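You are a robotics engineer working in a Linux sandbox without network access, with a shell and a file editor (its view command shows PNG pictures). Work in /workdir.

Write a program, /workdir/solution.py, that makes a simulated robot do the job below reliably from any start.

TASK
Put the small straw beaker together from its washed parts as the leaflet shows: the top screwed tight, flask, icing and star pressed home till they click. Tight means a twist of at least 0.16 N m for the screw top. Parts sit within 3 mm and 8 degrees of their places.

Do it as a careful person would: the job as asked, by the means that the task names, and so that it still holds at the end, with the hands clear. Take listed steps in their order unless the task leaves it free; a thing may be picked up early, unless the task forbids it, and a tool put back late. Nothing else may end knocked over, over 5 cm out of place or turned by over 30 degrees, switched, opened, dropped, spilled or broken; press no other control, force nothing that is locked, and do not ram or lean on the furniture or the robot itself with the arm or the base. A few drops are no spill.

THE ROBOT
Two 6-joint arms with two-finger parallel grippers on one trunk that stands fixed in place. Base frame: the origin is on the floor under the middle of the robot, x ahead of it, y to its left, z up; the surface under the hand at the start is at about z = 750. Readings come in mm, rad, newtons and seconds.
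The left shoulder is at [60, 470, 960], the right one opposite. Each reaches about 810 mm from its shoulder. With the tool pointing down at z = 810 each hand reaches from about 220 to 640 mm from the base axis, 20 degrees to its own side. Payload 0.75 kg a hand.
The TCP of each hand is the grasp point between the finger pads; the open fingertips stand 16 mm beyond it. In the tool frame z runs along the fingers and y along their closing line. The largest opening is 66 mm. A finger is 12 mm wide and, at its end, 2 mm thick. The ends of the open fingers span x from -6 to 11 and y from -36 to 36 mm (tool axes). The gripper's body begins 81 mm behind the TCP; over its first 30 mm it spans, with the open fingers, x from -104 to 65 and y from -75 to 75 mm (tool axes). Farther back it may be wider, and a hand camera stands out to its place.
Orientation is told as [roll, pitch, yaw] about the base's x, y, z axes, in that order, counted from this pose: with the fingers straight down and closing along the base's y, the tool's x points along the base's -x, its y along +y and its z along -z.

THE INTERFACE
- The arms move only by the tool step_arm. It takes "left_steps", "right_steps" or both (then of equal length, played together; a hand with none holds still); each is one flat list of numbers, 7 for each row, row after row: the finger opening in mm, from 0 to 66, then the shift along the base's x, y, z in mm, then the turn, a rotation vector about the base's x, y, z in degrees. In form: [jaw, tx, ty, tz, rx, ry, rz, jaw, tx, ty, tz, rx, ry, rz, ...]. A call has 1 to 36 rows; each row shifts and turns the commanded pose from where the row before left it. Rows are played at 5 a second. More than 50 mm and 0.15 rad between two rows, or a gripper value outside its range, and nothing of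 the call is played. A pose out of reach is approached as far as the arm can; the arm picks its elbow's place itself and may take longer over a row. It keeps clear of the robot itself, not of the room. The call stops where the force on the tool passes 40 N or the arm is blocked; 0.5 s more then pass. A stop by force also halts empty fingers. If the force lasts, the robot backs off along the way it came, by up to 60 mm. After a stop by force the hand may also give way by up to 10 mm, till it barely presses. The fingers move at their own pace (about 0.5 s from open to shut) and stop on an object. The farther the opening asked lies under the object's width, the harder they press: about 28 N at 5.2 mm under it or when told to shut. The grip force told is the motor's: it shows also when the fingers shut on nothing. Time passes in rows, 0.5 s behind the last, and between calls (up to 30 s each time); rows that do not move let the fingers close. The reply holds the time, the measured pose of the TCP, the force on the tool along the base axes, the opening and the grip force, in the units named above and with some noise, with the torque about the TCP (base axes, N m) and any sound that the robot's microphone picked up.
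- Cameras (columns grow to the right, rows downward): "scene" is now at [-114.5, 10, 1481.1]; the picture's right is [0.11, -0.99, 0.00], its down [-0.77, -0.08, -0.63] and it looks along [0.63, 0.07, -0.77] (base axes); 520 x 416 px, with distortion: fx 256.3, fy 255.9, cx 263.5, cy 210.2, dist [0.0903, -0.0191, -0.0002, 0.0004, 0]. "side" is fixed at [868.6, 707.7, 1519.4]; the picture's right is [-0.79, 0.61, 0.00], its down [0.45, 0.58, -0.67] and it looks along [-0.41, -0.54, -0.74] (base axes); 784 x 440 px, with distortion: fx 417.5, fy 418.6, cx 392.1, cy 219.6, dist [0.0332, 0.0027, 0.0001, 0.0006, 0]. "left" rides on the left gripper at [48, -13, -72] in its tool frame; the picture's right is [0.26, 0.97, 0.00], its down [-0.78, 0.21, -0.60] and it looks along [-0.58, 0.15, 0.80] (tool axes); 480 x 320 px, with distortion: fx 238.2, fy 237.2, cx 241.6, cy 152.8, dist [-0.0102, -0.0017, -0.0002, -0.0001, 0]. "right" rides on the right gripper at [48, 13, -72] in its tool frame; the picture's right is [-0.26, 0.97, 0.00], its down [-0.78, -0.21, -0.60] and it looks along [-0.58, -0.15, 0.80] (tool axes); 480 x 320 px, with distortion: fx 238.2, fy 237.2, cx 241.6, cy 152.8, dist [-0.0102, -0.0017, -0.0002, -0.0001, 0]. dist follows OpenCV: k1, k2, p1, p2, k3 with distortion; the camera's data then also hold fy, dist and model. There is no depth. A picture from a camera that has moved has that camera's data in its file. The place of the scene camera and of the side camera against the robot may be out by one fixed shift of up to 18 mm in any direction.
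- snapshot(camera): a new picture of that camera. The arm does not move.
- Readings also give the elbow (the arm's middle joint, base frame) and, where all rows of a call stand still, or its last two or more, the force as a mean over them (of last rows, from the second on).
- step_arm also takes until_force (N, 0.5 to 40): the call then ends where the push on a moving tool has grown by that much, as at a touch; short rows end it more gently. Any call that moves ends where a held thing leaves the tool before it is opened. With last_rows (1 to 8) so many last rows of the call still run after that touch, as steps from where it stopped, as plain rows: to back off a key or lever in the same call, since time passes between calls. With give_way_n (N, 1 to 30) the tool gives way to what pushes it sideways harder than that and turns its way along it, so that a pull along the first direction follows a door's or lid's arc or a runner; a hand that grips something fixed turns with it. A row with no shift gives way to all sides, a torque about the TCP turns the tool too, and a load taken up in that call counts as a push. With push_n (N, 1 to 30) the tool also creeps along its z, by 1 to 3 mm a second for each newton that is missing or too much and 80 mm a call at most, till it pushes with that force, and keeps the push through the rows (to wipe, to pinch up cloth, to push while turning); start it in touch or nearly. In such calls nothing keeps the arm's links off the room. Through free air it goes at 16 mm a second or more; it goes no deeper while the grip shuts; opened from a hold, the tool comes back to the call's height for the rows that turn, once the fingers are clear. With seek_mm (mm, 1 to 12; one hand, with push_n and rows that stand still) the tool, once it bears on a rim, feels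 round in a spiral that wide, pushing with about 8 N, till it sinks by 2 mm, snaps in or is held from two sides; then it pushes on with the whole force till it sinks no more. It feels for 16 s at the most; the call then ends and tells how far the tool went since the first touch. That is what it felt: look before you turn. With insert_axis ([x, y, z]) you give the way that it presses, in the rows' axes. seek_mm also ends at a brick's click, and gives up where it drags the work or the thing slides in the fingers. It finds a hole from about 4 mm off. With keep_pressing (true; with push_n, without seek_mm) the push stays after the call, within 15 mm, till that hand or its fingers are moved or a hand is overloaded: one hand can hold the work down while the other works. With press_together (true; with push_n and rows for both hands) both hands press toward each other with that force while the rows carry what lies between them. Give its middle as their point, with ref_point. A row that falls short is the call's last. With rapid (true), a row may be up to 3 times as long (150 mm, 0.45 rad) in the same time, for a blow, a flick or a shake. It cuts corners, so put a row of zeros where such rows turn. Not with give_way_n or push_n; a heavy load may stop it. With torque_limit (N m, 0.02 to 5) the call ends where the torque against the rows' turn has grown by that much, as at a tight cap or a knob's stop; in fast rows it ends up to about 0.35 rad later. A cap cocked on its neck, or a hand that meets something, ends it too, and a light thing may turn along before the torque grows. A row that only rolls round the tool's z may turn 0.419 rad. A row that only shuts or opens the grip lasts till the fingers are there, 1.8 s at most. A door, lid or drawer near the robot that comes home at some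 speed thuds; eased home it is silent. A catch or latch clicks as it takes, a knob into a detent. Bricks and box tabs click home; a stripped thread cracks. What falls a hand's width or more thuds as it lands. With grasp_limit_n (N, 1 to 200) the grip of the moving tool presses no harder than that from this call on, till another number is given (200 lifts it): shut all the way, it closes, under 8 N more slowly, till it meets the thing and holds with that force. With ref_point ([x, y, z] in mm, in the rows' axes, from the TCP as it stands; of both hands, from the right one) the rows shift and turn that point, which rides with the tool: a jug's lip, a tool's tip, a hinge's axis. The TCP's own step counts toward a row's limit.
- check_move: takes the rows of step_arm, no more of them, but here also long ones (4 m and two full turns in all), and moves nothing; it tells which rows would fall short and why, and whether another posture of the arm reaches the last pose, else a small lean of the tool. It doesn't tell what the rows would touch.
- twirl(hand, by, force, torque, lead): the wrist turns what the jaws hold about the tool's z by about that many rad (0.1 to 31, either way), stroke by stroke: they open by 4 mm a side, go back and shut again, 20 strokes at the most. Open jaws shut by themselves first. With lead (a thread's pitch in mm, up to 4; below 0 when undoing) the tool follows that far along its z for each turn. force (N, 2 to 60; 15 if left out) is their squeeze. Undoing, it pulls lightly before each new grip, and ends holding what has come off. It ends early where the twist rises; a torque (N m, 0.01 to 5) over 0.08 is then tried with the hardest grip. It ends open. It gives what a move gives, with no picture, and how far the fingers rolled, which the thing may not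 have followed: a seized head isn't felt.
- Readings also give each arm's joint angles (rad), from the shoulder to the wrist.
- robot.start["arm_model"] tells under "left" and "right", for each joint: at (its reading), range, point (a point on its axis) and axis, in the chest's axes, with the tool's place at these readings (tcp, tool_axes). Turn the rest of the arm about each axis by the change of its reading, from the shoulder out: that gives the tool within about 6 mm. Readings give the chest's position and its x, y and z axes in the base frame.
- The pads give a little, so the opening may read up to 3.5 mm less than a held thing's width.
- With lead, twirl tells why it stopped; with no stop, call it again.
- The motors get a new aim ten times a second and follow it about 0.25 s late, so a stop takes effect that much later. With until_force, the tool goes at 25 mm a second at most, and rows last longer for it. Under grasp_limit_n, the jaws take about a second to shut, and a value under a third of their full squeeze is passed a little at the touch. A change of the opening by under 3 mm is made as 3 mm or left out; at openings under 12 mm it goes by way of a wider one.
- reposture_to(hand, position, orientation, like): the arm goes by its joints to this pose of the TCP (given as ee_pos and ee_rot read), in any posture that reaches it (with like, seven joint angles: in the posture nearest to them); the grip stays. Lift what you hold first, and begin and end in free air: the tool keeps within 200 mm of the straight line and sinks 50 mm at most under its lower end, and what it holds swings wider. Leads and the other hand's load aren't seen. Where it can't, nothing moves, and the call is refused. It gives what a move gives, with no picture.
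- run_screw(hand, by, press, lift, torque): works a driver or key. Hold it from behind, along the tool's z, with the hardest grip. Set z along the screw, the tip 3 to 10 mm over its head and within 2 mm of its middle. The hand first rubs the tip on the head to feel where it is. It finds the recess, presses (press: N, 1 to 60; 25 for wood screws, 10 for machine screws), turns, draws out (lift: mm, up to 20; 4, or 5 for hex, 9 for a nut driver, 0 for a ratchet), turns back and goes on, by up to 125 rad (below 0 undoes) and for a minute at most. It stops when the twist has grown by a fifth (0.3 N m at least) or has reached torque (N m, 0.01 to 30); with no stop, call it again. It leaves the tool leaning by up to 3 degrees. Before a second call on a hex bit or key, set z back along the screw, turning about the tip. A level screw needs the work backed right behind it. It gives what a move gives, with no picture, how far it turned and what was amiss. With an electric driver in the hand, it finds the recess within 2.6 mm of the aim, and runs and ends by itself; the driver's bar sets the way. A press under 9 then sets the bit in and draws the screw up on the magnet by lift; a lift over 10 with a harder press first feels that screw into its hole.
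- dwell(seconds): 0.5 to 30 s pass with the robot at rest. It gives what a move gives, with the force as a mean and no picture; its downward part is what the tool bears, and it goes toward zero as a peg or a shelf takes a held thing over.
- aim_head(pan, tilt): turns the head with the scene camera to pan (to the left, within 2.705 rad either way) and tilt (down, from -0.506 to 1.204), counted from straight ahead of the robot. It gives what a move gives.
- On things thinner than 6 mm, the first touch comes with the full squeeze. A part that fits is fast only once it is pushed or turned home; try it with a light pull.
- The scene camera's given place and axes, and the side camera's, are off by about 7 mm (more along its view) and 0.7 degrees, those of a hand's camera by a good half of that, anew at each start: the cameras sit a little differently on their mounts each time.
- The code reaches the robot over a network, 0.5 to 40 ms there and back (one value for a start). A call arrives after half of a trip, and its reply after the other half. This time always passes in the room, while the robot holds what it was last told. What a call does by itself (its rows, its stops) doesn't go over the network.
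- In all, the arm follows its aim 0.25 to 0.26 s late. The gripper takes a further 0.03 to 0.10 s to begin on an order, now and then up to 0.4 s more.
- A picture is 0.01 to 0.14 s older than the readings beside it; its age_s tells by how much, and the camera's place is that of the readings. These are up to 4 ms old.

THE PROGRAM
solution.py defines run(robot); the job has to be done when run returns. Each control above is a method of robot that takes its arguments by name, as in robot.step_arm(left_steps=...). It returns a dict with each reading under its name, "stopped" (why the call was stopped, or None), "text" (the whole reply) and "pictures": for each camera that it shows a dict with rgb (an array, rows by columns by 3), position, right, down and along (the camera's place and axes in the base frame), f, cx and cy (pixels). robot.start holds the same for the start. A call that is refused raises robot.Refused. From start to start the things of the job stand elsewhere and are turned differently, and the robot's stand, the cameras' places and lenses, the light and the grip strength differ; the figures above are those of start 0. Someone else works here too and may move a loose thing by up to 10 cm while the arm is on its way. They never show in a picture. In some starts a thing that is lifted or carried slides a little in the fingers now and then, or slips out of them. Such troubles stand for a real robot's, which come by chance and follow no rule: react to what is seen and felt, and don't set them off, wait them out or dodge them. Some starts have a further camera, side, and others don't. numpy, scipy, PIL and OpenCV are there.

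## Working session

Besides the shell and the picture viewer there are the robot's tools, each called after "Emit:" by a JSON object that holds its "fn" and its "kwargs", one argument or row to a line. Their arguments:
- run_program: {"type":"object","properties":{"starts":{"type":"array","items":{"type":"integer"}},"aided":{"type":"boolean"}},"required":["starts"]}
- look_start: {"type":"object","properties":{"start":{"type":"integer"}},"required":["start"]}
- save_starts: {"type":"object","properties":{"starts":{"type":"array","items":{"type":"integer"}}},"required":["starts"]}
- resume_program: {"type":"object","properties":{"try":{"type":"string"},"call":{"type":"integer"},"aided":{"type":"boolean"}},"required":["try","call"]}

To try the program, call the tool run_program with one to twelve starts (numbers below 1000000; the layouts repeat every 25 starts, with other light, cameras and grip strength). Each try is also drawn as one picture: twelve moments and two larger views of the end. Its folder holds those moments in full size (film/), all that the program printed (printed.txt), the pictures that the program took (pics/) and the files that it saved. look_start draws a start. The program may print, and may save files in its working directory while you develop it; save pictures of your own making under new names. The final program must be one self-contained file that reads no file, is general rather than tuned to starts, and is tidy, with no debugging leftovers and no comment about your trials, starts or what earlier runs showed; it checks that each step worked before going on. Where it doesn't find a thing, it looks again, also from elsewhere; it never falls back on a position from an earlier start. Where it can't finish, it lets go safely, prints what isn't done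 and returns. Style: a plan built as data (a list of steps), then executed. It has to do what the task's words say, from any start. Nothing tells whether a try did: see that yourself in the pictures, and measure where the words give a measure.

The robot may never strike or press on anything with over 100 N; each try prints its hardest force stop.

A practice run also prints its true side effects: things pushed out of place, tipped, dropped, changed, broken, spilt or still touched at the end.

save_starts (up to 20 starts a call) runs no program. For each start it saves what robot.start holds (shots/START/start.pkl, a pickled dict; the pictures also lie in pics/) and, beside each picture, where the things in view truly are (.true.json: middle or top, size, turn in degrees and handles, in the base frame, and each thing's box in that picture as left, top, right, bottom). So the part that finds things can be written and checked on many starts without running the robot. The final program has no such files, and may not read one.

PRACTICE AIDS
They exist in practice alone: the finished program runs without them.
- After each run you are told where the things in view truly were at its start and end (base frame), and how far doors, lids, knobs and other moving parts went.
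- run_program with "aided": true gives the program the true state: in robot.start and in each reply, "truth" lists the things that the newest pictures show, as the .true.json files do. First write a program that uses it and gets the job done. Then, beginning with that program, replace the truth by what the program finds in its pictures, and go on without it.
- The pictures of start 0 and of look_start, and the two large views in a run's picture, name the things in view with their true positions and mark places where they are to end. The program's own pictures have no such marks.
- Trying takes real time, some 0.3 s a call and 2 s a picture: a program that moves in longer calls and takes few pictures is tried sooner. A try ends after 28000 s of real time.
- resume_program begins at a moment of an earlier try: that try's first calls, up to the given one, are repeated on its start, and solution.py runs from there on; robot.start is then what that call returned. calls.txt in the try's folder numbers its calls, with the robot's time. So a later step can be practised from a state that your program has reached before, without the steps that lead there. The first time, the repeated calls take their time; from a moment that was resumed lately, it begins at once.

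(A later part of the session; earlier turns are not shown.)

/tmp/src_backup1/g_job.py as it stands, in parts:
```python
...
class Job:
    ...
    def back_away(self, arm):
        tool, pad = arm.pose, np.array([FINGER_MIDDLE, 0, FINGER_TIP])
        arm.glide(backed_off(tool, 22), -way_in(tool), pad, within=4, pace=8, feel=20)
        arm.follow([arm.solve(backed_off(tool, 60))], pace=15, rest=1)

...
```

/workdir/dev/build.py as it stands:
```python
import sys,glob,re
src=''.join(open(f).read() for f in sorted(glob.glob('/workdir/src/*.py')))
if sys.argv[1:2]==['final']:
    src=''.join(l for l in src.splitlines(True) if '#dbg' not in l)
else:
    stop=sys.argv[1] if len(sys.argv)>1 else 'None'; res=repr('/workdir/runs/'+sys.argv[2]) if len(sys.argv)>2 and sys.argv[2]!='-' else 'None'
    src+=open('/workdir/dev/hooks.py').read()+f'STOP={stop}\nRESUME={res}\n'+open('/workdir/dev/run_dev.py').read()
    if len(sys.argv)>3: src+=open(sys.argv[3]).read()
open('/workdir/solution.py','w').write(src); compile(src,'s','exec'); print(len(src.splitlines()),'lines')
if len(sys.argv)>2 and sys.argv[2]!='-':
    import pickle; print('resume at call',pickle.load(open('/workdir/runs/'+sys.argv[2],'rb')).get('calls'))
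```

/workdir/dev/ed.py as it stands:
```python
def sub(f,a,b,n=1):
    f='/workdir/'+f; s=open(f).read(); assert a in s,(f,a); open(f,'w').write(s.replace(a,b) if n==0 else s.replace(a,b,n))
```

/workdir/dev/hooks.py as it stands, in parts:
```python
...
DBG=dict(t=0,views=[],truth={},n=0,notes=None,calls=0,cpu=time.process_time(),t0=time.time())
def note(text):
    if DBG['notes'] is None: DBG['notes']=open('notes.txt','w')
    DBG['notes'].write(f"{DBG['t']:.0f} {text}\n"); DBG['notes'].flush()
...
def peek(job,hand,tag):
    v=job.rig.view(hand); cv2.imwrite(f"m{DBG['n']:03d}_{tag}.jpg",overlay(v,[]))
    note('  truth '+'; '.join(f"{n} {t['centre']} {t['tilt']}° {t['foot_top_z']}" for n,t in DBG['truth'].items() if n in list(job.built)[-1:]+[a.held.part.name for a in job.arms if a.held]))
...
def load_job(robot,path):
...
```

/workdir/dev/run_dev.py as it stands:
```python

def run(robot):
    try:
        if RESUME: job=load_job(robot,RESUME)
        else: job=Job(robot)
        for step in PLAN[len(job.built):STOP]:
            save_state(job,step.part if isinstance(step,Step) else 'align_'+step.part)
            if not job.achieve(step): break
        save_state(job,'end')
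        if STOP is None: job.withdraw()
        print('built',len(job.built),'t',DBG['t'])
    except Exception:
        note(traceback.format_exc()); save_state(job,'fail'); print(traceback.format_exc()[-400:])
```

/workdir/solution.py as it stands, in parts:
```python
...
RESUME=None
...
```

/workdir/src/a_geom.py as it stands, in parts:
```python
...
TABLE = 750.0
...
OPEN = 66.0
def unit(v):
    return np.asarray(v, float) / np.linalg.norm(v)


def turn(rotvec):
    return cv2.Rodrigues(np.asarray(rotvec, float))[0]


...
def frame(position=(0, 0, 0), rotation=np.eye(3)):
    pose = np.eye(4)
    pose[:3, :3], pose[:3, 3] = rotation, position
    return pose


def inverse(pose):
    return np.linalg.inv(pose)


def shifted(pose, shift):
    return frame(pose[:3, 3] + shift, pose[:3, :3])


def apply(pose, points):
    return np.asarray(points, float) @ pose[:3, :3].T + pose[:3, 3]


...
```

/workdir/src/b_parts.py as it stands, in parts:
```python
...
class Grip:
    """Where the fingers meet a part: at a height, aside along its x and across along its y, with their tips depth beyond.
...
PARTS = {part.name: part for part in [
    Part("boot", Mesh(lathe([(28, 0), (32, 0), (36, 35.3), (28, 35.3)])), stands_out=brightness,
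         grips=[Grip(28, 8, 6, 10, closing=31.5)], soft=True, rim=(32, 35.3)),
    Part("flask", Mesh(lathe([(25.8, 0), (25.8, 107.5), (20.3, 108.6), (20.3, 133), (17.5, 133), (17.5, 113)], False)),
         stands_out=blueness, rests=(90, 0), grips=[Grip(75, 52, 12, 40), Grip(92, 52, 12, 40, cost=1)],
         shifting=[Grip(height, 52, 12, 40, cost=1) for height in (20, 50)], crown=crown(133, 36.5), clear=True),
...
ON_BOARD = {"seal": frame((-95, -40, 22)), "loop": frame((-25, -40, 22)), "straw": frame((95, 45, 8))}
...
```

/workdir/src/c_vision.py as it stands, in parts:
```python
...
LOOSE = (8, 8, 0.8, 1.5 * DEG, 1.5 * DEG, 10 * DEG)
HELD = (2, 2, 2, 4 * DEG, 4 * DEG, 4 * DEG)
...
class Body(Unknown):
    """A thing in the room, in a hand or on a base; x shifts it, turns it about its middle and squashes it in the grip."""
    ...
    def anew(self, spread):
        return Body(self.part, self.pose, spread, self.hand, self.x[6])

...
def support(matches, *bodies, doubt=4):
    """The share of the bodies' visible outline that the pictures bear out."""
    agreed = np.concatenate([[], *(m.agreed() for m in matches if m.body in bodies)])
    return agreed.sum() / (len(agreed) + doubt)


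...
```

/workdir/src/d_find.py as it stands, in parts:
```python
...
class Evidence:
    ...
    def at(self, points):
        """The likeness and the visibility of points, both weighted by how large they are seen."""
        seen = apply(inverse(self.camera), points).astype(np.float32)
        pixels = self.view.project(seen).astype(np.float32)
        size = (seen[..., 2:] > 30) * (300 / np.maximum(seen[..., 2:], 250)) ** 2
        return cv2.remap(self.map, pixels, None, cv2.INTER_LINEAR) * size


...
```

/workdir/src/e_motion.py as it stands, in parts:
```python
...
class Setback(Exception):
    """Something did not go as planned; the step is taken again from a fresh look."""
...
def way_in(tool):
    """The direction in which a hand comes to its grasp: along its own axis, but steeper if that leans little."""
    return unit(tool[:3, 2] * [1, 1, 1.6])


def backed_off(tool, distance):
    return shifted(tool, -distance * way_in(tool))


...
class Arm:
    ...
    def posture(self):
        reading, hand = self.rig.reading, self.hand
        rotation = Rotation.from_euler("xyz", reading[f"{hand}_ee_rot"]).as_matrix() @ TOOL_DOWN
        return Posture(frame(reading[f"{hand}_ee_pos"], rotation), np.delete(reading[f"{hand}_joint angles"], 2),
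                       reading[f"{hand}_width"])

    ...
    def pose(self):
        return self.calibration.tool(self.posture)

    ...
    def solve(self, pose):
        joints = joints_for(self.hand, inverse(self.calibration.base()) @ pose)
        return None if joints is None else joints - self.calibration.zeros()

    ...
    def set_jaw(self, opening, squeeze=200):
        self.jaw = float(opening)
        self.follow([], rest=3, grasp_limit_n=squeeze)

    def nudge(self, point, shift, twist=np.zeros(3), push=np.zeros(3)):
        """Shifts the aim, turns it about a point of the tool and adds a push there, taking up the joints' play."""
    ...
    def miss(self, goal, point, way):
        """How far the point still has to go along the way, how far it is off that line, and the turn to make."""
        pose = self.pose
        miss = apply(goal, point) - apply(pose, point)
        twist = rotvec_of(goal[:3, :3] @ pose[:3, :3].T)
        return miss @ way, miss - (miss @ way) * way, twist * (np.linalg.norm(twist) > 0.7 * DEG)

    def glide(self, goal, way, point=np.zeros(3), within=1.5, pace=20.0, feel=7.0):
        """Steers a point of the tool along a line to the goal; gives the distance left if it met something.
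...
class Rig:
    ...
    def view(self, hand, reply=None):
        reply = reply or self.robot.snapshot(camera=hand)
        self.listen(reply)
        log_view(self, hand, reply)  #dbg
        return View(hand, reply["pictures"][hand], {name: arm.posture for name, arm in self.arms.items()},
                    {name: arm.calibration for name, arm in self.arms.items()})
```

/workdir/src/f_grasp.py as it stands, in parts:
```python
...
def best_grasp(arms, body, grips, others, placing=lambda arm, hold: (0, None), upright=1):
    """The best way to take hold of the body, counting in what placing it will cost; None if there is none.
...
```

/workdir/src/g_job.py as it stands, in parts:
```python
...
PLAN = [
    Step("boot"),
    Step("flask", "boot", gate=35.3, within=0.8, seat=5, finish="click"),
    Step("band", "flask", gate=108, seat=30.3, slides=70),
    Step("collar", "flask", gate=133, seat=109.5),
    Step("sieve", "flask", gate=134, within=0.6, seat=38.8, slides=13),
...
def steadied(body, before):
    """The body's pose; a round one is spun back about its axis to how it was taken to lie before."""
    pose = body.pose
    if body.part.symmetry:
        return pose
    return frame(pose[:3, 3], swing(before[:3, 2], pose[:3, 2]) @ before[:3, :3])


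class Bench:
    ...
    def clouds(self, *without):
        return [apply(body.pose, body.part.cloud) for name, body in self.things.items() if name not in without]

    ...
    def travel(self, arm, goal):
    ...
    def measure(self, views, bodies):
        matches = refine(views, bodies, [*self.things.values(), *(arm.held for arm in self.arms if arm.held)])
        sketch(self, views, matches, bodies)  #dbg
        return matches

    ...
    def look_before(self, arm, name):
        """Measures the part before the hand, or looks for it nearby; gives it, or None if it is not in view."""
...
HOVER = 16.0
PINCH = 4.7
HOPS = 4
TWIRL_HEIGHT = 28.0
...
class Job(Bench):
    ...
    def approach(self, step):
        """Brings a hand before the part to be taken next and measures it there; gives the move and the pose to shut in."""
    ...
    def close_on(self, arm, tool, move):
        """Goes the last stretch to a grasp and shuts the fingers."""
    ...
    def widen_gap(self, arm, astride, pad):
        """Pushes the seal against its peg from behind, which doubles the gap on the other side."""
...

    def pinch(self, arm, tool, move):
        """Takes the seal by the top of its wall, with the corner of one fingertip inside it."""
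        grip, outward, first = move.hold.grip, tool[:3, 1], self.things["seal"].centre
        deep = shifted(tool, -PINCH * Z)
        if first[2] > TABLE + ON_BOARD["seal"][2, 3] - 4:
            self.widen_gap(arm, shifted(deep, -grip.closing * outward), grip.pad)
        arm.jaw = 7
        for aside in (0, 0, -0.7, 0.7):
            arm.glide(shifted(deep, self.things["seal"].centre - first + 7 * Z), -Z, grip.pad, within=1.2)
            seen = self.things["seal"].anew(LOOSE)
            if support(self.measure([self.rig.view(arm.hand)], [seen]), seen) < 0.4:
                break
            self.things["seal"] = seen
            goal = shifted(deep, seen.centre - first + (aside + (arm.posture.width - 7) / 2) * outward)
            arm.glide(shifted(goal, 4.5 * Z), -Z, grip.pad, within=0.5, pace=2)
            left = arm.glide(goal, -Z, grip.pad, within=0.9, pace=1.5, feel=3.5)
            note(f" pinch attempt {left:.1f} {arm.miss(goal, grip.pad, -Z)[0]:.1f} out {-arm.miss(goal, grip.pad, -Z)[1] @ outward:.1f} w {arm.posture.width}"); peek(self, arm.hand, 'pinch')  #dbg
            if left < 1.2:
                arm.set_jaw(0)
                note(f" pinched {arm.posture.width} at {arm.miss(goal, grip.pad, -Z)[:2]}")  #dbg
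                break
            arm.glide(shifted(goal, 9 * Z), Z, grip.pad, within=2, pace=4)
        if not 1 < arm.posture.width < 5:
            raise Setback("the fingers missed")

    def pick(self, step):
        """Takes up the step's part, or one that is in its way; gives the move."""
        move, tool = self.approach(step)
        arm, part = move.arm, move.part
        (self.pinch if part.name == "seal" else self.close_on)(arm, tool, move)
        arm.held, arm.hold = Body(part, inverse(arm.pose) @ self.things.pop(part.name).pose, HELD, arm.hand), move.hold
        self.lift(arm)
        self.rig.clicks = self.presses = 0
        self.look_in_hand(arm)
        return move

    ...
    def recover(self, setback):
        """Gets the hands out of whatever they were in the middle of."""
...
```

View /workdir/view/a.png

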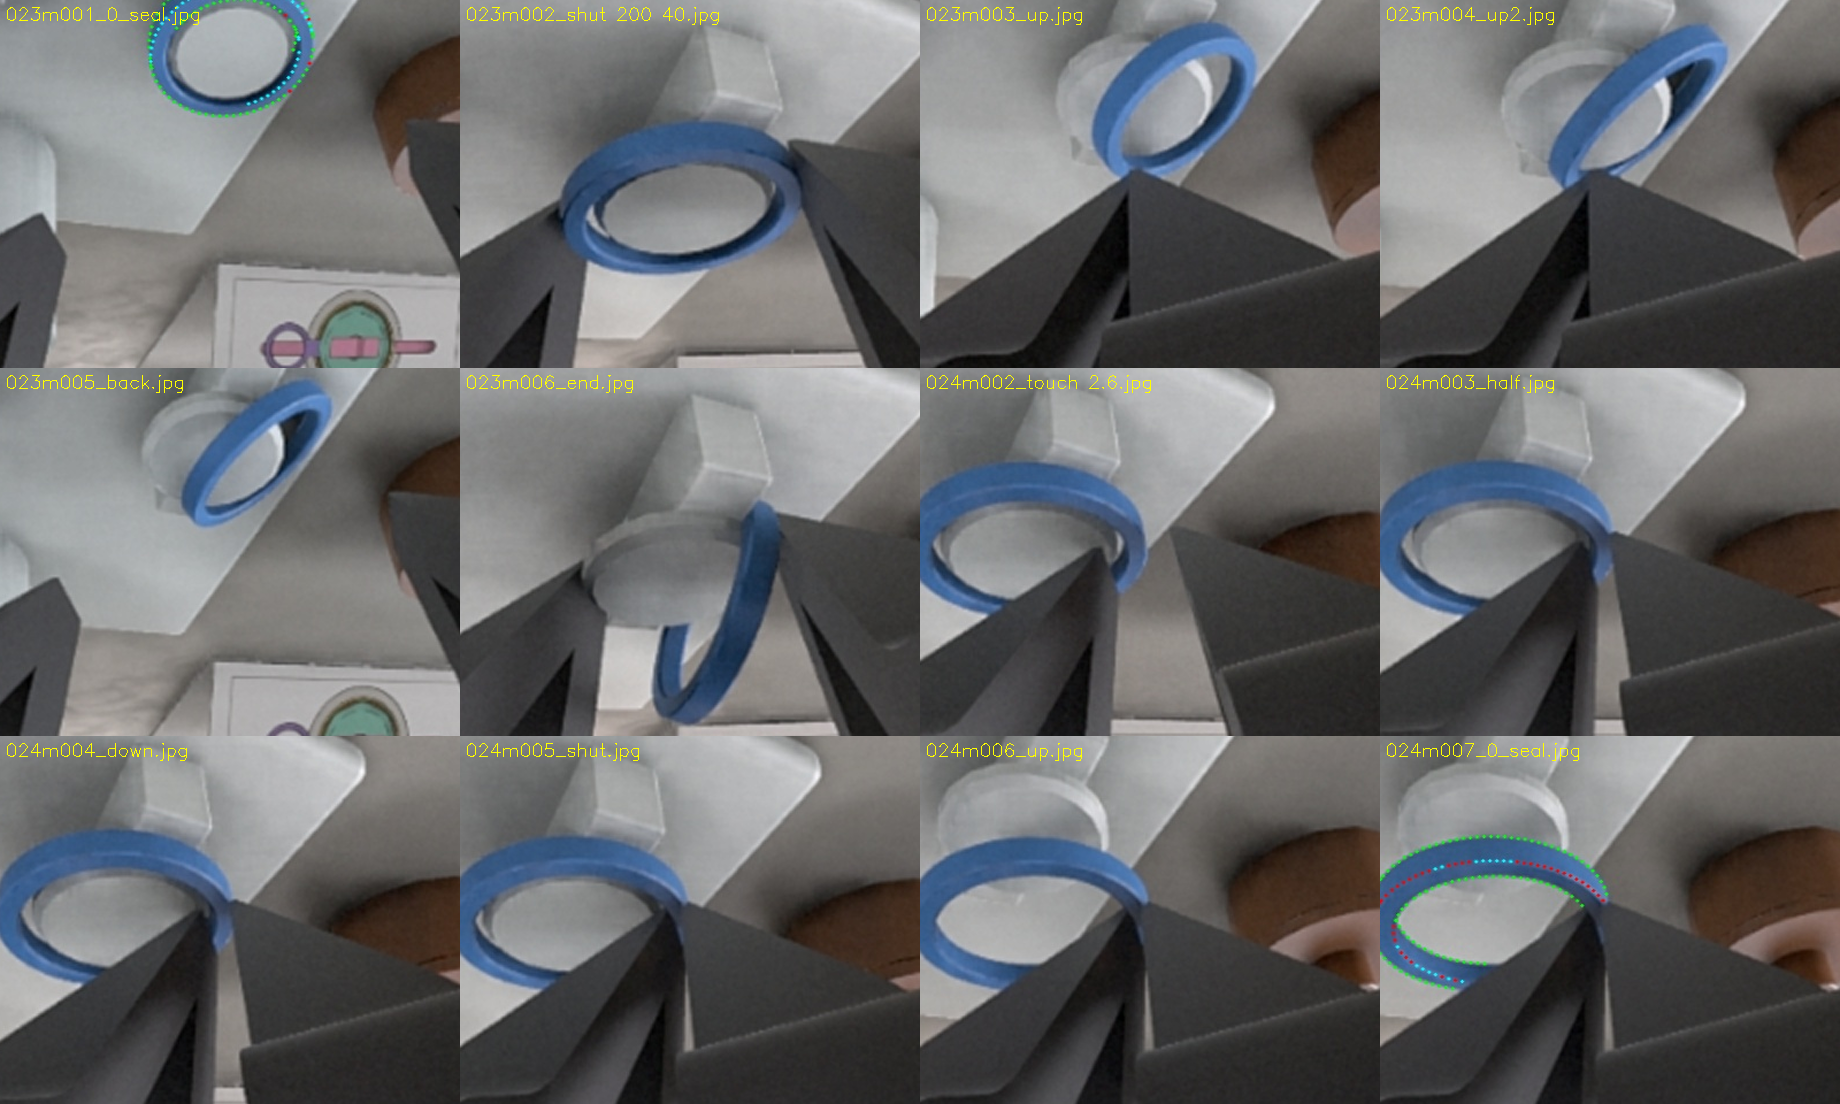

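```bash
cd /workdir && cat > dev/x_seal.py <<'EOF'

def run(robot):
  try:
    job=load_job(robot,RESUME); arm=job.arms[1]
    def st(tag):
        peek(job,'right',tag); t=DBG['truth']['seal']; note(f"X {tag} w {arm.posture.width} F {job.rig.reading['right_gripper_force']} f {arm.force} tip {apply(arm.pose,[3.4,0,17.8]).round(1)} truth {t['centre']} {t['tilt']} {t['foot_top_z']} board {DBG['truth']['board']['centre']}")
    for depth,leans,force in ((10,(0,10),12),(10,(20,30),30),(5,(0,10),12)):
        body=job.things['seal']; grips=[Grip(2.4,41,depth,force,(0,10,170,180,190,350),leans=leans)]
        body=Body(body.part,frame(body.pose[:3,3],job.things['board'].pose[:3,:3]@turn(np.pi/2*Z)))
        move=best_grasp([arm],body,[Grip(2.4,41,depth,force,leans=leans)],job.clouds('seal')); tool=body.pose@inverse(move.hold.pose); note(f"X {tool[:3,2]} lean {move.hold.lean} spin {move.hold.spin}")
        arm.jaw=OPEN; job.travel(arm,arm.solve(backed_off(tool,60))); seen=job.look_before(arm,'seal')
        tool=steadied(seen,body.pose)@inverse(move.hold.pose); pad=move.hold.grip.pad
        job.close_on(arm,tool,move); st(f'shut{depth}')
        try:
            for h in (3,6,12,22):
                arm.glide(shifted(tool,h*Z),Z,pad,within=2,pace=3,feel=18); st(f'up{h}')
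            arm.glide(shifted(tool,8*Z),-Z,pad,within=.6); arm.glide(shifted(tool,1*Z),-Z,pad,within=1,pace=2); st('down')
        except Setback as e: note(f'X {e}'); st('lost')
        arm.set_jaw(60); arm.glide(backed_off(tool,40),-way_in(tool),pad,within=5); st('back')
        if DBG['truth']['seal']['tilt']>10: break
  except Exception: note(traceback.format_exc()); print(traceback.format_exc()[-400:])
EOF
python dev/build.py None 047_start214/state_seal.pkl dev/x_seal.py
```

```text
2451 lines
resume at call 439
```

Emit:
{"fn": "resume_program", "kwargs": {
  "try": "047_start214",
  "call": 439,
  "aided": true
}}

```text
start 214: the program ran to its end; ended at 631 s after 130 calls; force stops 0; side effects: none; picture: runs/048_start214/film.png
truly, at the start (base frame, mm): striped boot middle [370.0, 108.0, 767.0], turned -149.0 degrees; grip band middle [483.0, 200.0, 766.0], turned 21.0 degrees; handle collar middle [327.0, -213.0, 782.0], turned -43.0 degrees; fruit sieve middle [522.0, 105.0, 801.0], turned -6.0 degrees; seal ring middle [395.0, -59.0, 774.0], turned -79.0 degrees; straw middle [513.0, -230.0, 828.0], turned -79.0 degrees; carrying loop middle [412.0, -151.0, 774.0], turned -79.0 degrees; small flask middle [599.0, 264.0, 776.0], turned 120.0 degrees; screw top middle [361.0, 372.0, 770.0], turned -23.0 degrees; icing dome middle [356.0, 497.0, 759.0], turned -162.0 degrees; small star cap middle [512.0, -181.0, 765.0], turned -148.0 degrees; drying board middle [452.0, -145.0, 791.0], turned -79.0 degrees
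truly, at the end (base frame, mm): striped boot middle [294.0, 30.0, 767.0], turned -127.0 degrees; grip band middle [295.0, 29.0, 801.0], turned 12.0 degrees; handle collar middle [294.0, 29.0, 837.0], turned -1.0 degrees; fruit sieve middle [294.0, 30.0, 845.0], turned -28.0 degrees; seal ring middle [397.0, -60.0, 776.0], turned -84.0 degrees; straw middle [524.0, -226.0, 828.0], turned -76.0 degrees; carrying loop middle [418.0, -153.0, 774.0], turned -78.0 degrees; small flask middle [294.0, 30.0, 822.0], turned -105.0 degrees; screw top middle [361.0, 372.0, 770.0], turned -23.0 degrees; icing dome middle [356.0, 497.0, 759.0], turned -162.0 degrees; small star cap middle [519.0, -180.0, 765.0], turned -146.0 degrees; drying board middle [457.0, -145.0, 791.0], turned -76.0 degrees
```

```bash
cd /workdir; grep -E " X |Trace|Error|met at" runs/048_start214/notes.txt | cut -c1-210; python - <<'EOF'
import cv2,glob,numpy as np
fs=sorted(glob.glob('/workdir/runs/048_start214/m0*.jpg'))[:16]
ims=[]
for f in fs:
    im=cv2.imread(f)[60:400,250:710]; cv2.putText(im,f.split('/')[-1],(5,20),0,.6,(0,255,255),1); ims.append(im)
while len(ims)%4: ims.append(ims[0]*0)
cv2.imwrite('/workdir/view/a.png',np.vstack([np.hstack(ims[i:i+4]) for i in range(0,len(ims),4)]))
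EOF
```

```text
0 X [ 0.12377017  0.11836606 -0.98522608] lean 10 spin 30
548 X shut10 w 38.9 F 9.9 f [ 3.4  2.1 -0.5] tip [399.9 -58.6 764. ] truth [395.0, -59.0, 775.0] 0 [772.0, 777.0] board [452.0, -145.0, 791.0]
549 X the right arm was stopped: stopped in row 1 (right hand): the held thing left the tool; the commanded pose is now the measured one
549 X lost w 30.7 F 10.7 f [-0.3  0.  -0.7] tip [401.  -56.4 768.1] truth [394.0, -59.0, 780.0] 6 [774.0, 785.0] board [452.0, -145.0, 791.0]
555 X back w 59.7 F 0.0 f [ 0.2  1.9 -2. ] tip [397.9 -59.7 805.8] truth [394.0, -59.0, 774.0] 0 [772.0, 777.0] board [452.0, -145.0, 791.0]
555 X [ 0.28621545  0.18039326 -0.94103081] lean 20 spin 20
570 X shut10 w 38.9 F 27.9 f [-1.3 -2.   0.8] tip [402.2 -58.1 765.1] truth [395.0, -60.0, 775.0] 0 [772.0, 777.0] board [452.0, -145.0, 791.0]
574 X up3 w 30.0 F 27.6 f [-0.3 -0.1 -4.6] tip [401.4 -58.1 769.6] truth [393.0, -60.0, 779.0] 0 [776.0, 781.0] board [452.0, -146.0, 791.0]
579 X up6 w 30.0 F 28.1 f [ 2.4  3.3 -4.8] tip [400.9 -58.9 771.3] truth [393.0, -61.0, 781.0] 0 [778.0, 783.0] board [451.0, -146.0, 792.0]
582 X up12 w 29.7 F 28.2 f [ 2.2  3.2 -6.2] tip [402.5 -58.7 779.3] truth [395.0, -61.0, 788.0] 2 [784.0, 791.0] board [455.0, -145.0, 796.0]
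586 X up22 w 29.7 F 27.4 f [ 3.   2.3 -6.7] tip [401.  -58.1 788.5] truth [393.0, -60.0, 797.0] 4 [793.0, 801.0] board [455.0, -144.0, 802.0]
598    met at 3.2 push 7.3 free 0.1
598 X down w 29.7 F 28.1 f [-2.2  0.2  0.5] tip [402.5 -58.  770.2] truth [395.0, -60.0, 778.0] 0 [776.0, 781.0] board [457.0, -143.0, 791.0]
604 X back w 59.7 F 0.0 f [ 2.4  2.9 -2. ] tip [393.8 -62.9 804.3] truth [395.0, -60.0, 774.0] 0 [772.0, 777.0] board [457.0, -143.0, 791.0]
604 X [ 0.10199768  0.13939218 -0.9849702 ] lean 10 spin 40
616 X shut5 w 40.3 F 10.7 f [-0.3 -0.6  5.8] tip [398.9 -61.  769.4] truth [396.0, -60.0, 774.0] 0 [772.0, 777.0] board [457.0, -143.0, 791.0]
619 X up3 w 30.4 F 11.0 f [1.6 2.9 2.1] tip [401.3 -58.1 776.2] truth [397.0, -59.0, 778.0] 0 [776.0, 781.0] board [457.0, -143.0, 791.0]
619 X up6 w 30.4 F 11.0 f [1.6 2.9 2.1] tip [401.3 -58.1 776.2] truth [397.0, -59.0, 778.0] 0 [776.0, 781.0] board [457.0, -143.0, 791.0]
626 X the right arm was stopped: stopped in row 1 (right hand): the held thing left the tool; the commanded pose is now the measured one
626 X lost w 0.0 F 0.8 f [-2.  -2.2  1.1] tip [402.  -57.2 786.2] truth [398.0, -60.0, 776.0] 6 [771.0, 782.0] board [457.0, -145.0, 791.0]
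631 X back w 59.7 F 0.0 f [ 0.6 -0.3 -1.8] tip [396.8 -62.2 810.8] truth [397.0, -60.0, 776.0] 7 [771.0, 782.0] board [457.0, -145.0, 791.0]
```

View /workdir/view/a.png

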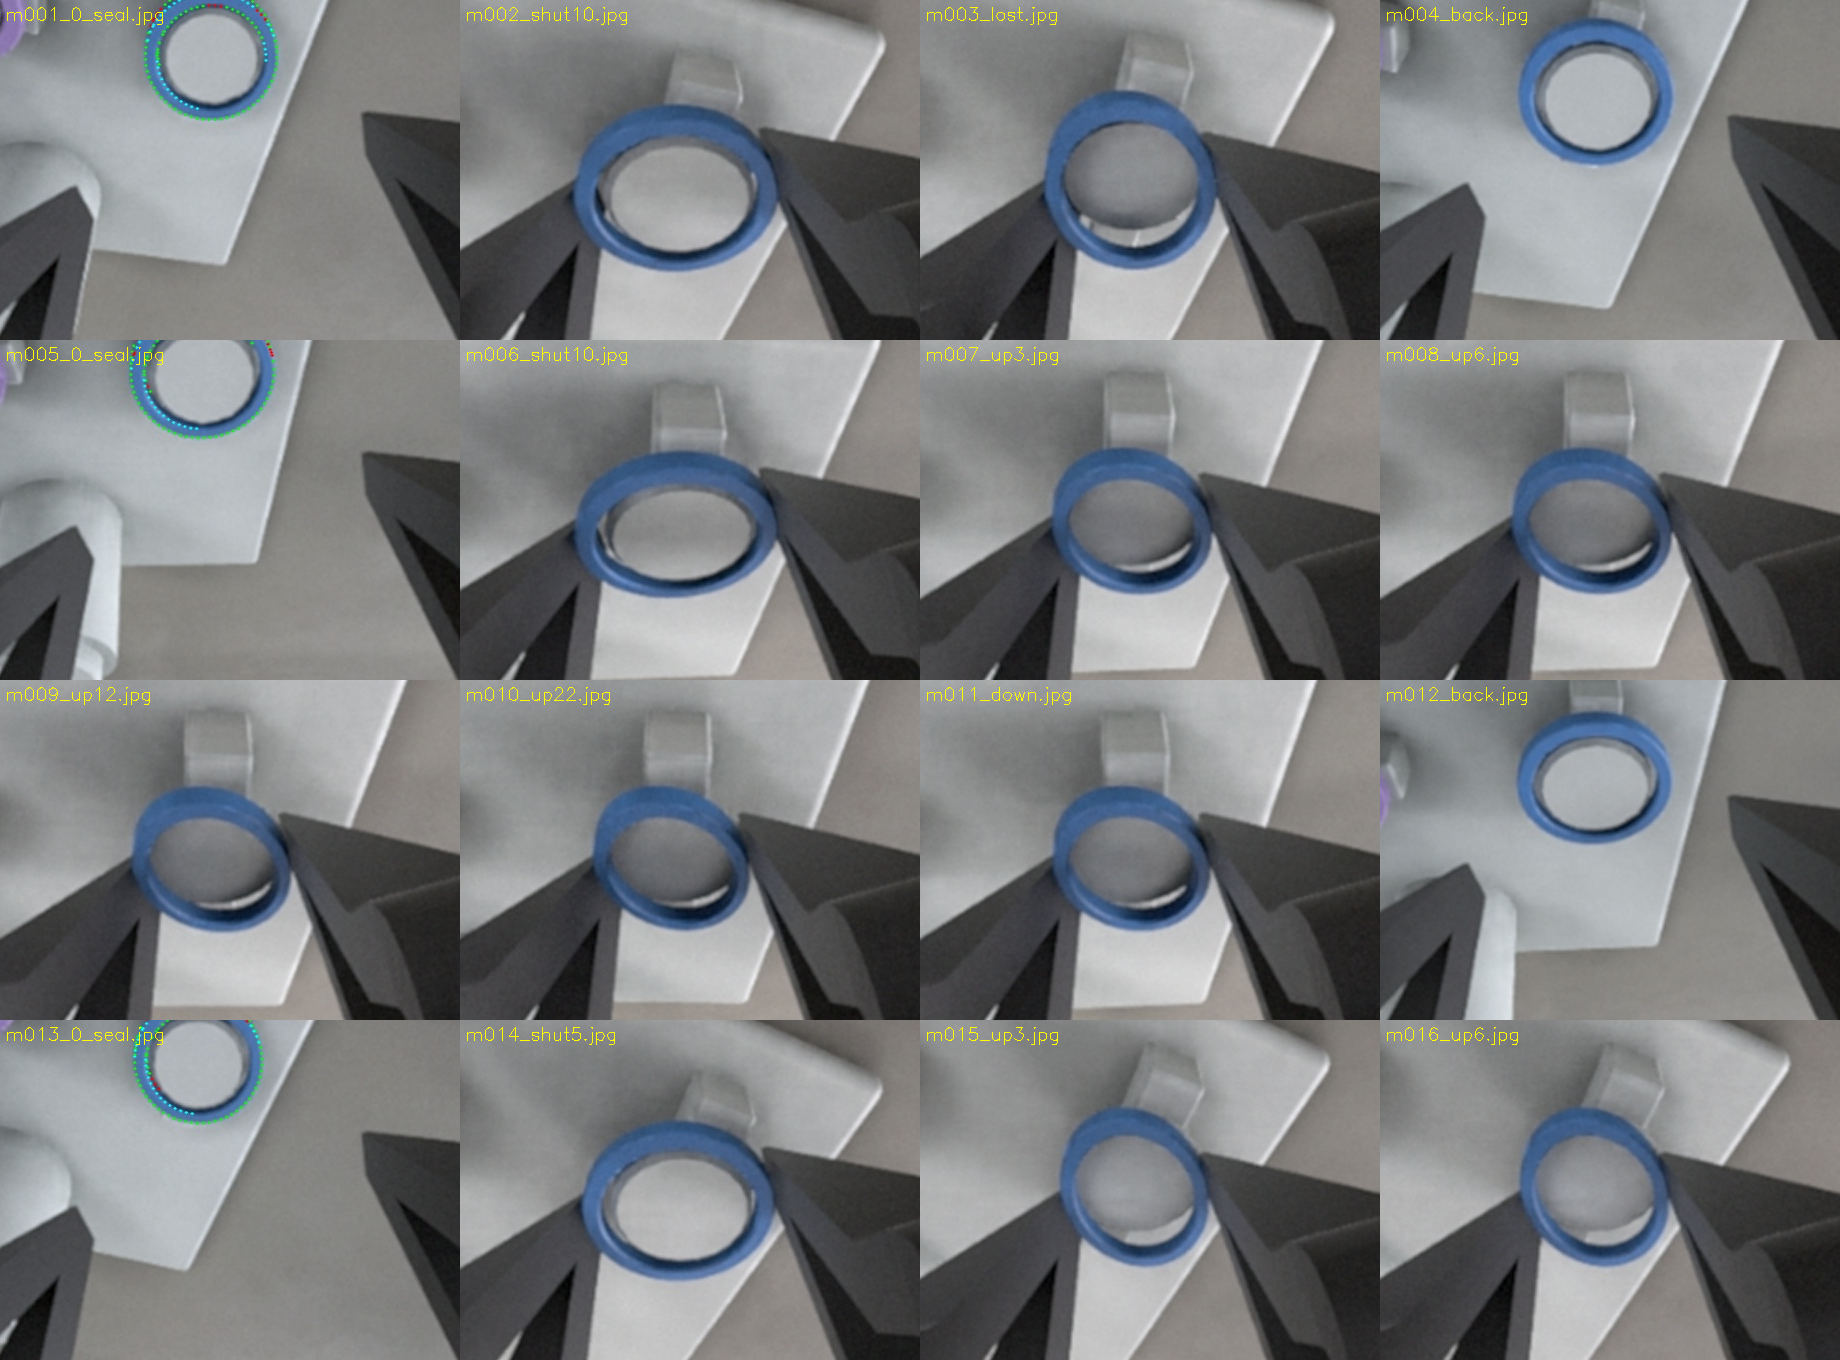

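```bash
cd /workdir && cat > dev/x_seal.py <<'EOF'

def run(robot):
  try:
    job=load_job(robot,RESUME); arm=job.arms[1]
    def st(tag):
        peek(job,'right',tag); t=DBG['truth']['seal']; note(f"X {tag} w {arm.posture.width} F {job.rig.reading['right_gripper_force']} f {arm.force} tip {apply(arm.pose,[3.4,0,17.8]).round(1)} truth {t['centre']} {t['tilt']} {t['foot_top_z']} board {DBG['truth']['board']['centre']}")
    def safe(f,*a,**k):
        for _ in range(3):
            try: return f(*a,**k)
            except Setback as e: note(f'X {e}'); st('stop')
    for depth,leans,opening in ((7,(0,10),36),(7,(0,10),38),(5,(20,),34),(4,(10,),37)):
        body=job.things['seal']
        move=best_grasp([arm],body,[Grip(2.4,41,depth,200,leans=leans)],job.clouds('seal')); tool=body.pose@inverse(move.hold.pose); note(f"X {tool[:3,2]} lean {move.hold.lean} spin {move.hold.spin}")
        arm.jaw=OPEN; job.travel(arm,arm.solve(backed_off(tool,60))); seen=job.look_before(arm,'seal')
        tool=steadied(seen,body.pose)@inverse(move.hold.pose); pad=move.hold.grip.pad; way=way_in(tool)
        arm.jaw=52
        arm.glide(backed_off(tool,depth+14),way,pad,within=.9); arm.glide(tool,way,pad,within=1.2,pace=6)
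        arm.set_jaw(opening); st(f'shut{opening}')
        safe(arm.glide,shifted(tool,25*Z),Z,pad,within=3,pace=10,feel=18); st('up')
        home=arm.aim
        safe(arm.follow,[arm.solve(shifted(tool,[0,0,110])),arm.solve(shifted(tool,[-80,-100,110])),arm.solve(shifted(tool,[0,0,110])),home],pace=30,rest=2); st('carried')
        safe(arm.glide,shifted(tool,12*Z),-Z,pad,within=.6); safe(arm.glide,shifted(tool,5*Z),-Z,pad,within=.7,pace=2); st('down')
        arm.set_jaw(50); arm.glide(backed_off(tool,40),-way_in(tool),pad,within=5); st('back')
        if DBG['truth']['seal']['tilt']>10 or DBG['truth']['seal']['centre'][2]<770: break
  except Exception: note(traceback.format_exc()); print(traceback.format_exc()[-400:])
EOF
python dev/build.py None 047_start214/state_seal.pkl dev/x_seal.py; cat > dev/crop.py <<'EOF'
import cv2,glob,sys,numpy as np
d=sorted(glob.glob('/workdir/runs/'+sys.argv[1]+'*'))[-1]; a,b=int(sys.argv[2]),int(sys.argv[3]); cols=int(sys.argv[4]) if len(sys.argv)>4 else 5
fs=sorted(glob.glob(d+'/'+(sys.argv[5] if len(sys.argv)>5 else 'm*')+'.jpg'))[a:b]
ims=[]
for f in fs:
    im=cv2.resize(cv2.imread(f)[60:400,250:710],None,fx=.75,fy=.75,interpolation=cv2.INTER_AREA); cv2.putText(im,f.split('/')[-1],(5,20),0,.6,(0,255,255),1); ims.append(im)
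while len(ims)%cols: ims.append(ims[0]*0)
cv2.imwrite('/workdir/view/a.png',np.vstack([np.hstack(ims[i:i+cols]) for i in range(0,len(ims),cols)]))
EOF
```

```text
2455 lines
resume at call 439
```

Emit:
{"fn": "resume_program", "kwargs": {
  "try": "047_start214",
  "call": 439,
  "aided": true
}}

```text
start 214: the program ran to its end; ended at 616 s after 106 calls; force stops 0; side effects: none; picture: runs/049_start214/film.png
truly, at the start (base frame, mm): striped boot middle [370.0, 108.0, 767.0], turned -149.0 degrees; grip band middle [483.0, 200.0, 766.0], turned 21.0 degrees; handle collar middle [327.0, -213.0, 782.0], turned -43.0 degrees; fruit sieve middle [522.0, 105.0, 801.0], turned -6.0 degrees; seal ring middle [395.0, -59.0, 774.0], turned -79.0 degrees; straw middle [513.0, -230.0, 828.0], turned -79.0 degrees; carrying loop middle [412.0, -151.0, 774.0], turned -79.0 degrees; small flask middle [599.0, 264.0, 776.0], turned 120.0 degrees; screw top middle [361.0, 372.0, 770.0], turned -23.0 degrees; icing dome middle [356.0, 497.0, 759.0], turned -162.0 degrees; small star cap middle [512.0, -181.0, 765.0], turned -148.0 degrees; drying board middle [452.0, -145.0, 791.0], turned -79.0 degrees
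truly, at the end (base frame, mm): striped boot middle [294.0, 30.0, 767.0], turned -127.0 degrees; grip band middle [295.0, 29.0, 801.0], turned 12.0 degrees; handle collar middle [294.0, 29.0, 837.0], turned -1.0 degrees; fruit sieve middle [294.0, 30.0, 845.0], turned -28.0 degrees; seal ring middle [394.0, -69.0, 773.0], turned -99.0 degrees; straw middle [514.0, -231.0, 828.0], turned -79.0 degrees; carrying loop middle [412.0, -153.0, 774.0], turned -79.0 degrees; small flask middle [294.0, 30.0, 822.0], turned -105.0 degrees; screw top middle [361.0, 372.0, 770.0], turned -23.0 degrees; icing dome middle [356.0, 497.0, 759.0], turned -162.0 degrees; small star cap middle [512.0, -182.0, 765.0], turned -147.0 degrees; drying board middle [451.0, -146.0, 791.0], turned -79.0 degrees
```

```bash
cd /workdir; grep -E " X |Trace|Error|met at" runs/049_start214/notes.txt | cut -c1-210; python dev/crop.py 049 0 24 6
```

```text
0 X [ 0.10530749  0.14072257 -0.98443257] lean 10 spin 130
547 X shut36 w 39.3 F 16.3 f [-1.9 -2.   2.4] tip [401.1 -57.6 768.8] truth [396.0, -60.0, 775.0] 0 [772.0, 777.0] board [452.0, -145.0, 791.0]
548 X the right arm was stopped: stopped in row 2 (right hand): the held thing left the tool; the commanded pose is now the measured one
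548 X stop w 33.7 F 0.9 f [ 0.8  0.6 -1.3] tip [398.1 -59.3 773.1] truth [395.0, -60.0, 778.0] 2 [774.0, 781.0] board [451.0, -146.0, 791.0]
554 X up w 35.3 F 0.2 f [-0.5  0.6 -1.8] tip [400.7 -58.1 794.1] truth [395.0, -59.0, 774.0] 0 [772.0, 777.0] board [451.0, -146.0, 791.0]
558 X carried w 35.3 F 0.0 f [-0.6  1.2  0.4] tip [406.5 -50.  813.2] truth [395.0, -59.0, 774.0] 0 [772.0, 777.0] board [451.0, -146.0, 791.0]
565    met at 6.8 push 9.3 free 1.0
565 X down w 35.3 F 0.1 f [-2.7 -3.1  3.9] tip [400.9 -56.7 780. ] truth [395.0, -59.0, 775.0] 0 [772.0, 777.0] board [451.0, -146.0, 791.0]
571 X back w 50.2 F 0.0 f [-0.5  0.2 -0.9] tip [396.3 -61.6 807.6] truth [395.0, -59.0, 774.0] 0 [772.0, 777.0] board [451.0, -146.0, 791.0]
571 X [ 0.13915996  0.11191264 -0.98392584] lean 10 spin 120
589 X shut38 w 40.3 F 8.5 f [-2.2 -2.9  2. ] tip [400.  -59.  768.2] truth [396.0, -60.0, 774.0] 0 [772.0, 777.0] board [451.0, -146.0, 791.0]
590 X the right arm was stopped: stopped in row 2 (right hand): the held thing left the tool; the commanded pose is now the measured one
590 X stop w 37.3 F 0.8 f [ 0.1 -0.5 -1. ] tip [399.1 -60.9 774.6] truth [395.0, -61.0, 777.0] 4 [772.0, 781.0] board [451.0, -146.0, 791.0]
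594 X up w 37.3 F 0.1 f [ 0.5  1.7 -2. ] tip [400.7 -57.  796.2] truth [394.0, -69.0, 774.0] 43 [756.0, 792.0] board [451.0, -146.0, 791.0]
599 X carried w 37.3 F 0.0 f [0.7 0.  2. ] tip [406.2 -51.9 811.1] truth [394.0, -69.0, 774.0] 43 [756.0, 792.0] board [451.0, -146.0, 791.0]
610 X down w 37.3 F 0.1 f [-0.4 -0.4  1.4] tip [400.  -58.7 773.6] truth [396.0, -71.0, 777.0] 59 [752.0, 801.0] board [451.0, -146.0, 791.0]
616 X back w 50.2 F 0.1 f [ 2.2  2.8 -0.5] tip [397.3 -61.5 807.9] truth [394.0, -69.0, 773.0] 43 [754.0, 792.0] board [451.0, -146.0, 791.0]
```

View /workdir/view/a.png

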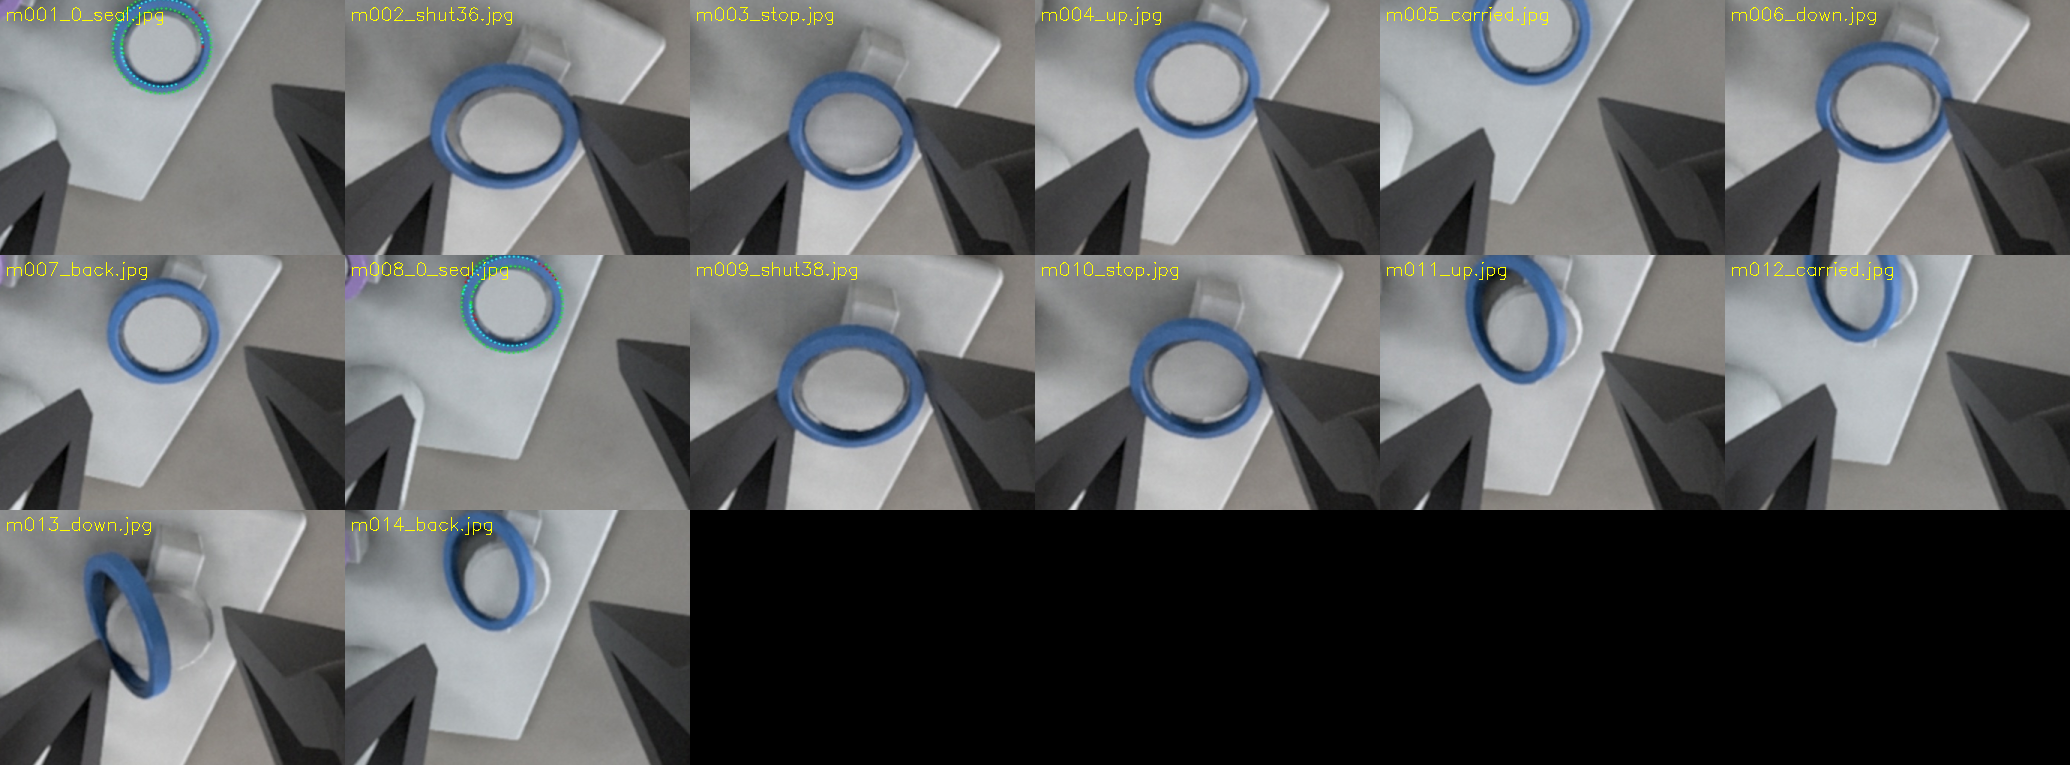

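```bash
cd /workdir/dev && cat > e1.py <<'EOF'
from ed import sub
G='src/g_job.py'
s=open('/workdir/'+G).read()
a=s.index('    def pinch(self'); b=s.index('    def pick(self')
s=s[:a]+'''    def slide_into_gap(self, arm, goal, pad):
        """Sets the inner fingertip down on the peg's edge and slides it outward till it sinks; tells whether it did."""
        outward = unit(goal[:3, 1] * [1, 1, 0])
        landing = shifted(goal, -SLIDE * outward)
        arm.glide(shifted(landing, 4.5 * Z), -Z, pad, within=0.6, pace=2)
        arm.glide(landing, -Z, pad, within=1.2, pace=1.5, feel=3.5)
        for _ in range(14):
            ahead, aside, _ = arm.miss(goal, pad, -Z)
            note(f"   slide ahead {ahead:.1f} out {-aside @ outward:.1f} side {np.cross(aside, outward)[2]:.1f} push {arm.force[2] - arm.drag:.1f} pull {arm.force @ outward:.1f}")  #dbg
            if ahead < 0.7 or aside @ outward < -1.5:
                break
            arm.nudge(pad, 0.6 * outward - 0.5 * Z * (arm.force[2] < arm.drag + 4))
        return ahead < 1.0

    def pinch(self, arm, tool, move):
        """Takes the seal by the top of its wall, with the corner of one fingertip inside it."""
        grip, outward, first = move.hold.grip, tool[:3, 1], self.things["seal"].centre
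        deep = shifted(tool, -PINCH * Z)
        if first[2] > TABLE + ON_BOARD["seal"][2, 3] - 4:
            self.widen_gap(arm, shifted(deep, -grip.closing * outward), grip.pad)
        arm.jaw = 9
        for _ in range(2):
            arm.glide(shifted(deep, self.things["seal"].centre - first + 7 * Z), -Z, grip.pad, within=1.2)
            seen = self.things["seal"].anew(LOOSE)
            if support(self.measure([self.rig.view(arm.hand)], [seen]), seen) < 0.4:
                break
            self.things["seal"] = seen
            goal = shifted(deep, seen.centre - first + (arm.posture.width / 2 + SEAL_BORE - grip.closing) * outward)
            sunk = self.slide_into_gap(arm, goal, grip.pad)
            note(f" pinch attempt {arm.miss(goal, grip.pad, -Z)[0]:.1f} out {-arm.miss(goal, grip.pad, -Z)[1] @ outward:.1f} w {arm.posture.width}"); peek(self, arm.hand, 'pinch')  #dbg
            if sunk:
                arm.set_jaw(0)
                note(f" pinched {arm.posture.width} at {arm.miss(goal, grip.pad, -Z)[:2]}")  #dbg
                break
            arm.glide(shifted(goal, 9 * Z), Z, grip.pad, within=2, pace=4)
        if not 1 < arm.posture.width < 5:
            raise Setback("the fingers missed")

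'''+s[b:]
s=s.replace("PINCH = 4.7\n","PINCH, SLIDE, SEAL_BORE = 4.7, 2.2, 16.9\n")
open('/workdir/'+G,'w').write(s)
EOF
python e1.py; cd ..; cat > dev/x_seal.py <<'EOF'

def run(robot):
  try:
    job=load_job(robot,RESUME); step=PLAN[5]
    def st(tag,arm):
        peek(job,arm.hand,tag); t=DBG['truth']['seal']; note(f"X {tag} w {arm.posture.width} truth {t['centre']} {t['tilt']} board {DBG['truth']['board']['centre']}")
    for k in range(7):
        try:
            if job.setback: job.recover(job.setback); job.setback=None
            move,tool=job.approach(step); arm=move.arm; pad=move.hold.grip.pad
            job.pinch(arm,tool,move); at=arm.pose; st('shut',arm)
            arm.glide(shifted(at,14*Z),Z,pad,within=4,pace=10,feel=18); st('up',arm)
            seen=Body(PARTS['seal'],inverse(at)@job.things['seal'].pose,HELD,arm.hand); job.measure([job.rig.view(arm.hand)],[seen])
            back=shifted(at,(job.things['seal'].centre-apply(at@seen.pose,PARTS['seal'].mesh.centre))*[1,1,0]-1.9*at[:3,1])
            arm.glide(shifted(back,7*Z),-Z,pad,within=.6); arm.glide(shifted(back,2.5*Z),-Z,pad,within=.8,pace=1.5,feel=3)
            arm.set_jaw(8.5); arm.back_away(); st('back',arm)
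        except Setback as e: note(f'X {e}'); job.setback=e
        if DBG['truth']['seal']['tilt']>10 or DBG['truth']['seal']['centre'][2]<770: break
  except Exception: note(traceback.format_exc()); print(traceback.format_exc()[-400:])
EOF
python dev/build.py None 047_start214/state_seal.pkl dev/x_seal.py
```

```text
2462 lines
resume at call 439
```

Emit:
{"fn": "resume_program", "kwargs": {
  "try": "047_start214",
  "call": 439,
  "aided": true
}}

```text
start 214: the program ran to its end; ended at 1145 s after 850 calls; force stops 0; side effects: none; picture: runs/050_start214/film.png
truly, at the start (base frame, mm): striped boot middle [370.0, 108.0, 767.0], turned -149.0 degrees; grip band middle [483.0, 200.0, 766.0], turned 21.0 degrees; handle collar middle [327.0, -213.0, 782.0], turned -43.0 degrees; fruit sieve middle [522.0, 105.0, 801.0], turned -6.0 degrees; seal ring middle [395.0, -59.0, 774.0], turned -79.0 degrees; straw middle [513.0, -230.0, 828.0], turned -79.0 degrees; carrying loop middle [412.0, -151.0, 774.0], turned -79.0 degrees; small flask middle [599.0, 264.0, 776.0], turned 120.0 degrees; screw top middle [361.0, 372.0, 770.0], turned -23.0 degrees; icing dome middle [356.0, 497.0, 759.0], turned -162.0 degrees; small star cap middle [512.0, -181.0, 765.0], turned -148.0 degrees; drying board middle [452.0, -145.0, 791.0], turned -79.0 degrees
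truly, at the end (base frame, mm): striped boot middle [294.0, 30.0, 767.0], turned -127.0 degrees; grip band middle [295.0, 29.0, 801.0], turned 12.0 degrees; handle collar middle [294.0, 29.0, 837.0], turned -1.0 degrees; fruit sieve middle [294.0, 30.0, 845.0], turned -28.0 degrees; seal ring middle [382.0, -75.0, 774.0], turned -78.0 degrees; straw middle [514.0, -236.0, 828.0], turned -75.0 degrees; carrying loop middle [407.0, -165.0, 774.0], turned -75.0 degrees; small flask middle [294.0, 30.0, 822.0], turned -105.0 degrees; screw top middle [361.0, 372.0, 770.0], turned -23.0 degrees; icing dome middle [356.0, 497.0, 759.0], turned -162.0 degrees; small star cap middle [509.0, -188.0, 765.0], turned -144.0 degrees; drying board middle [446.0, -156.0, 791.0], turned -75.0 degrees
```

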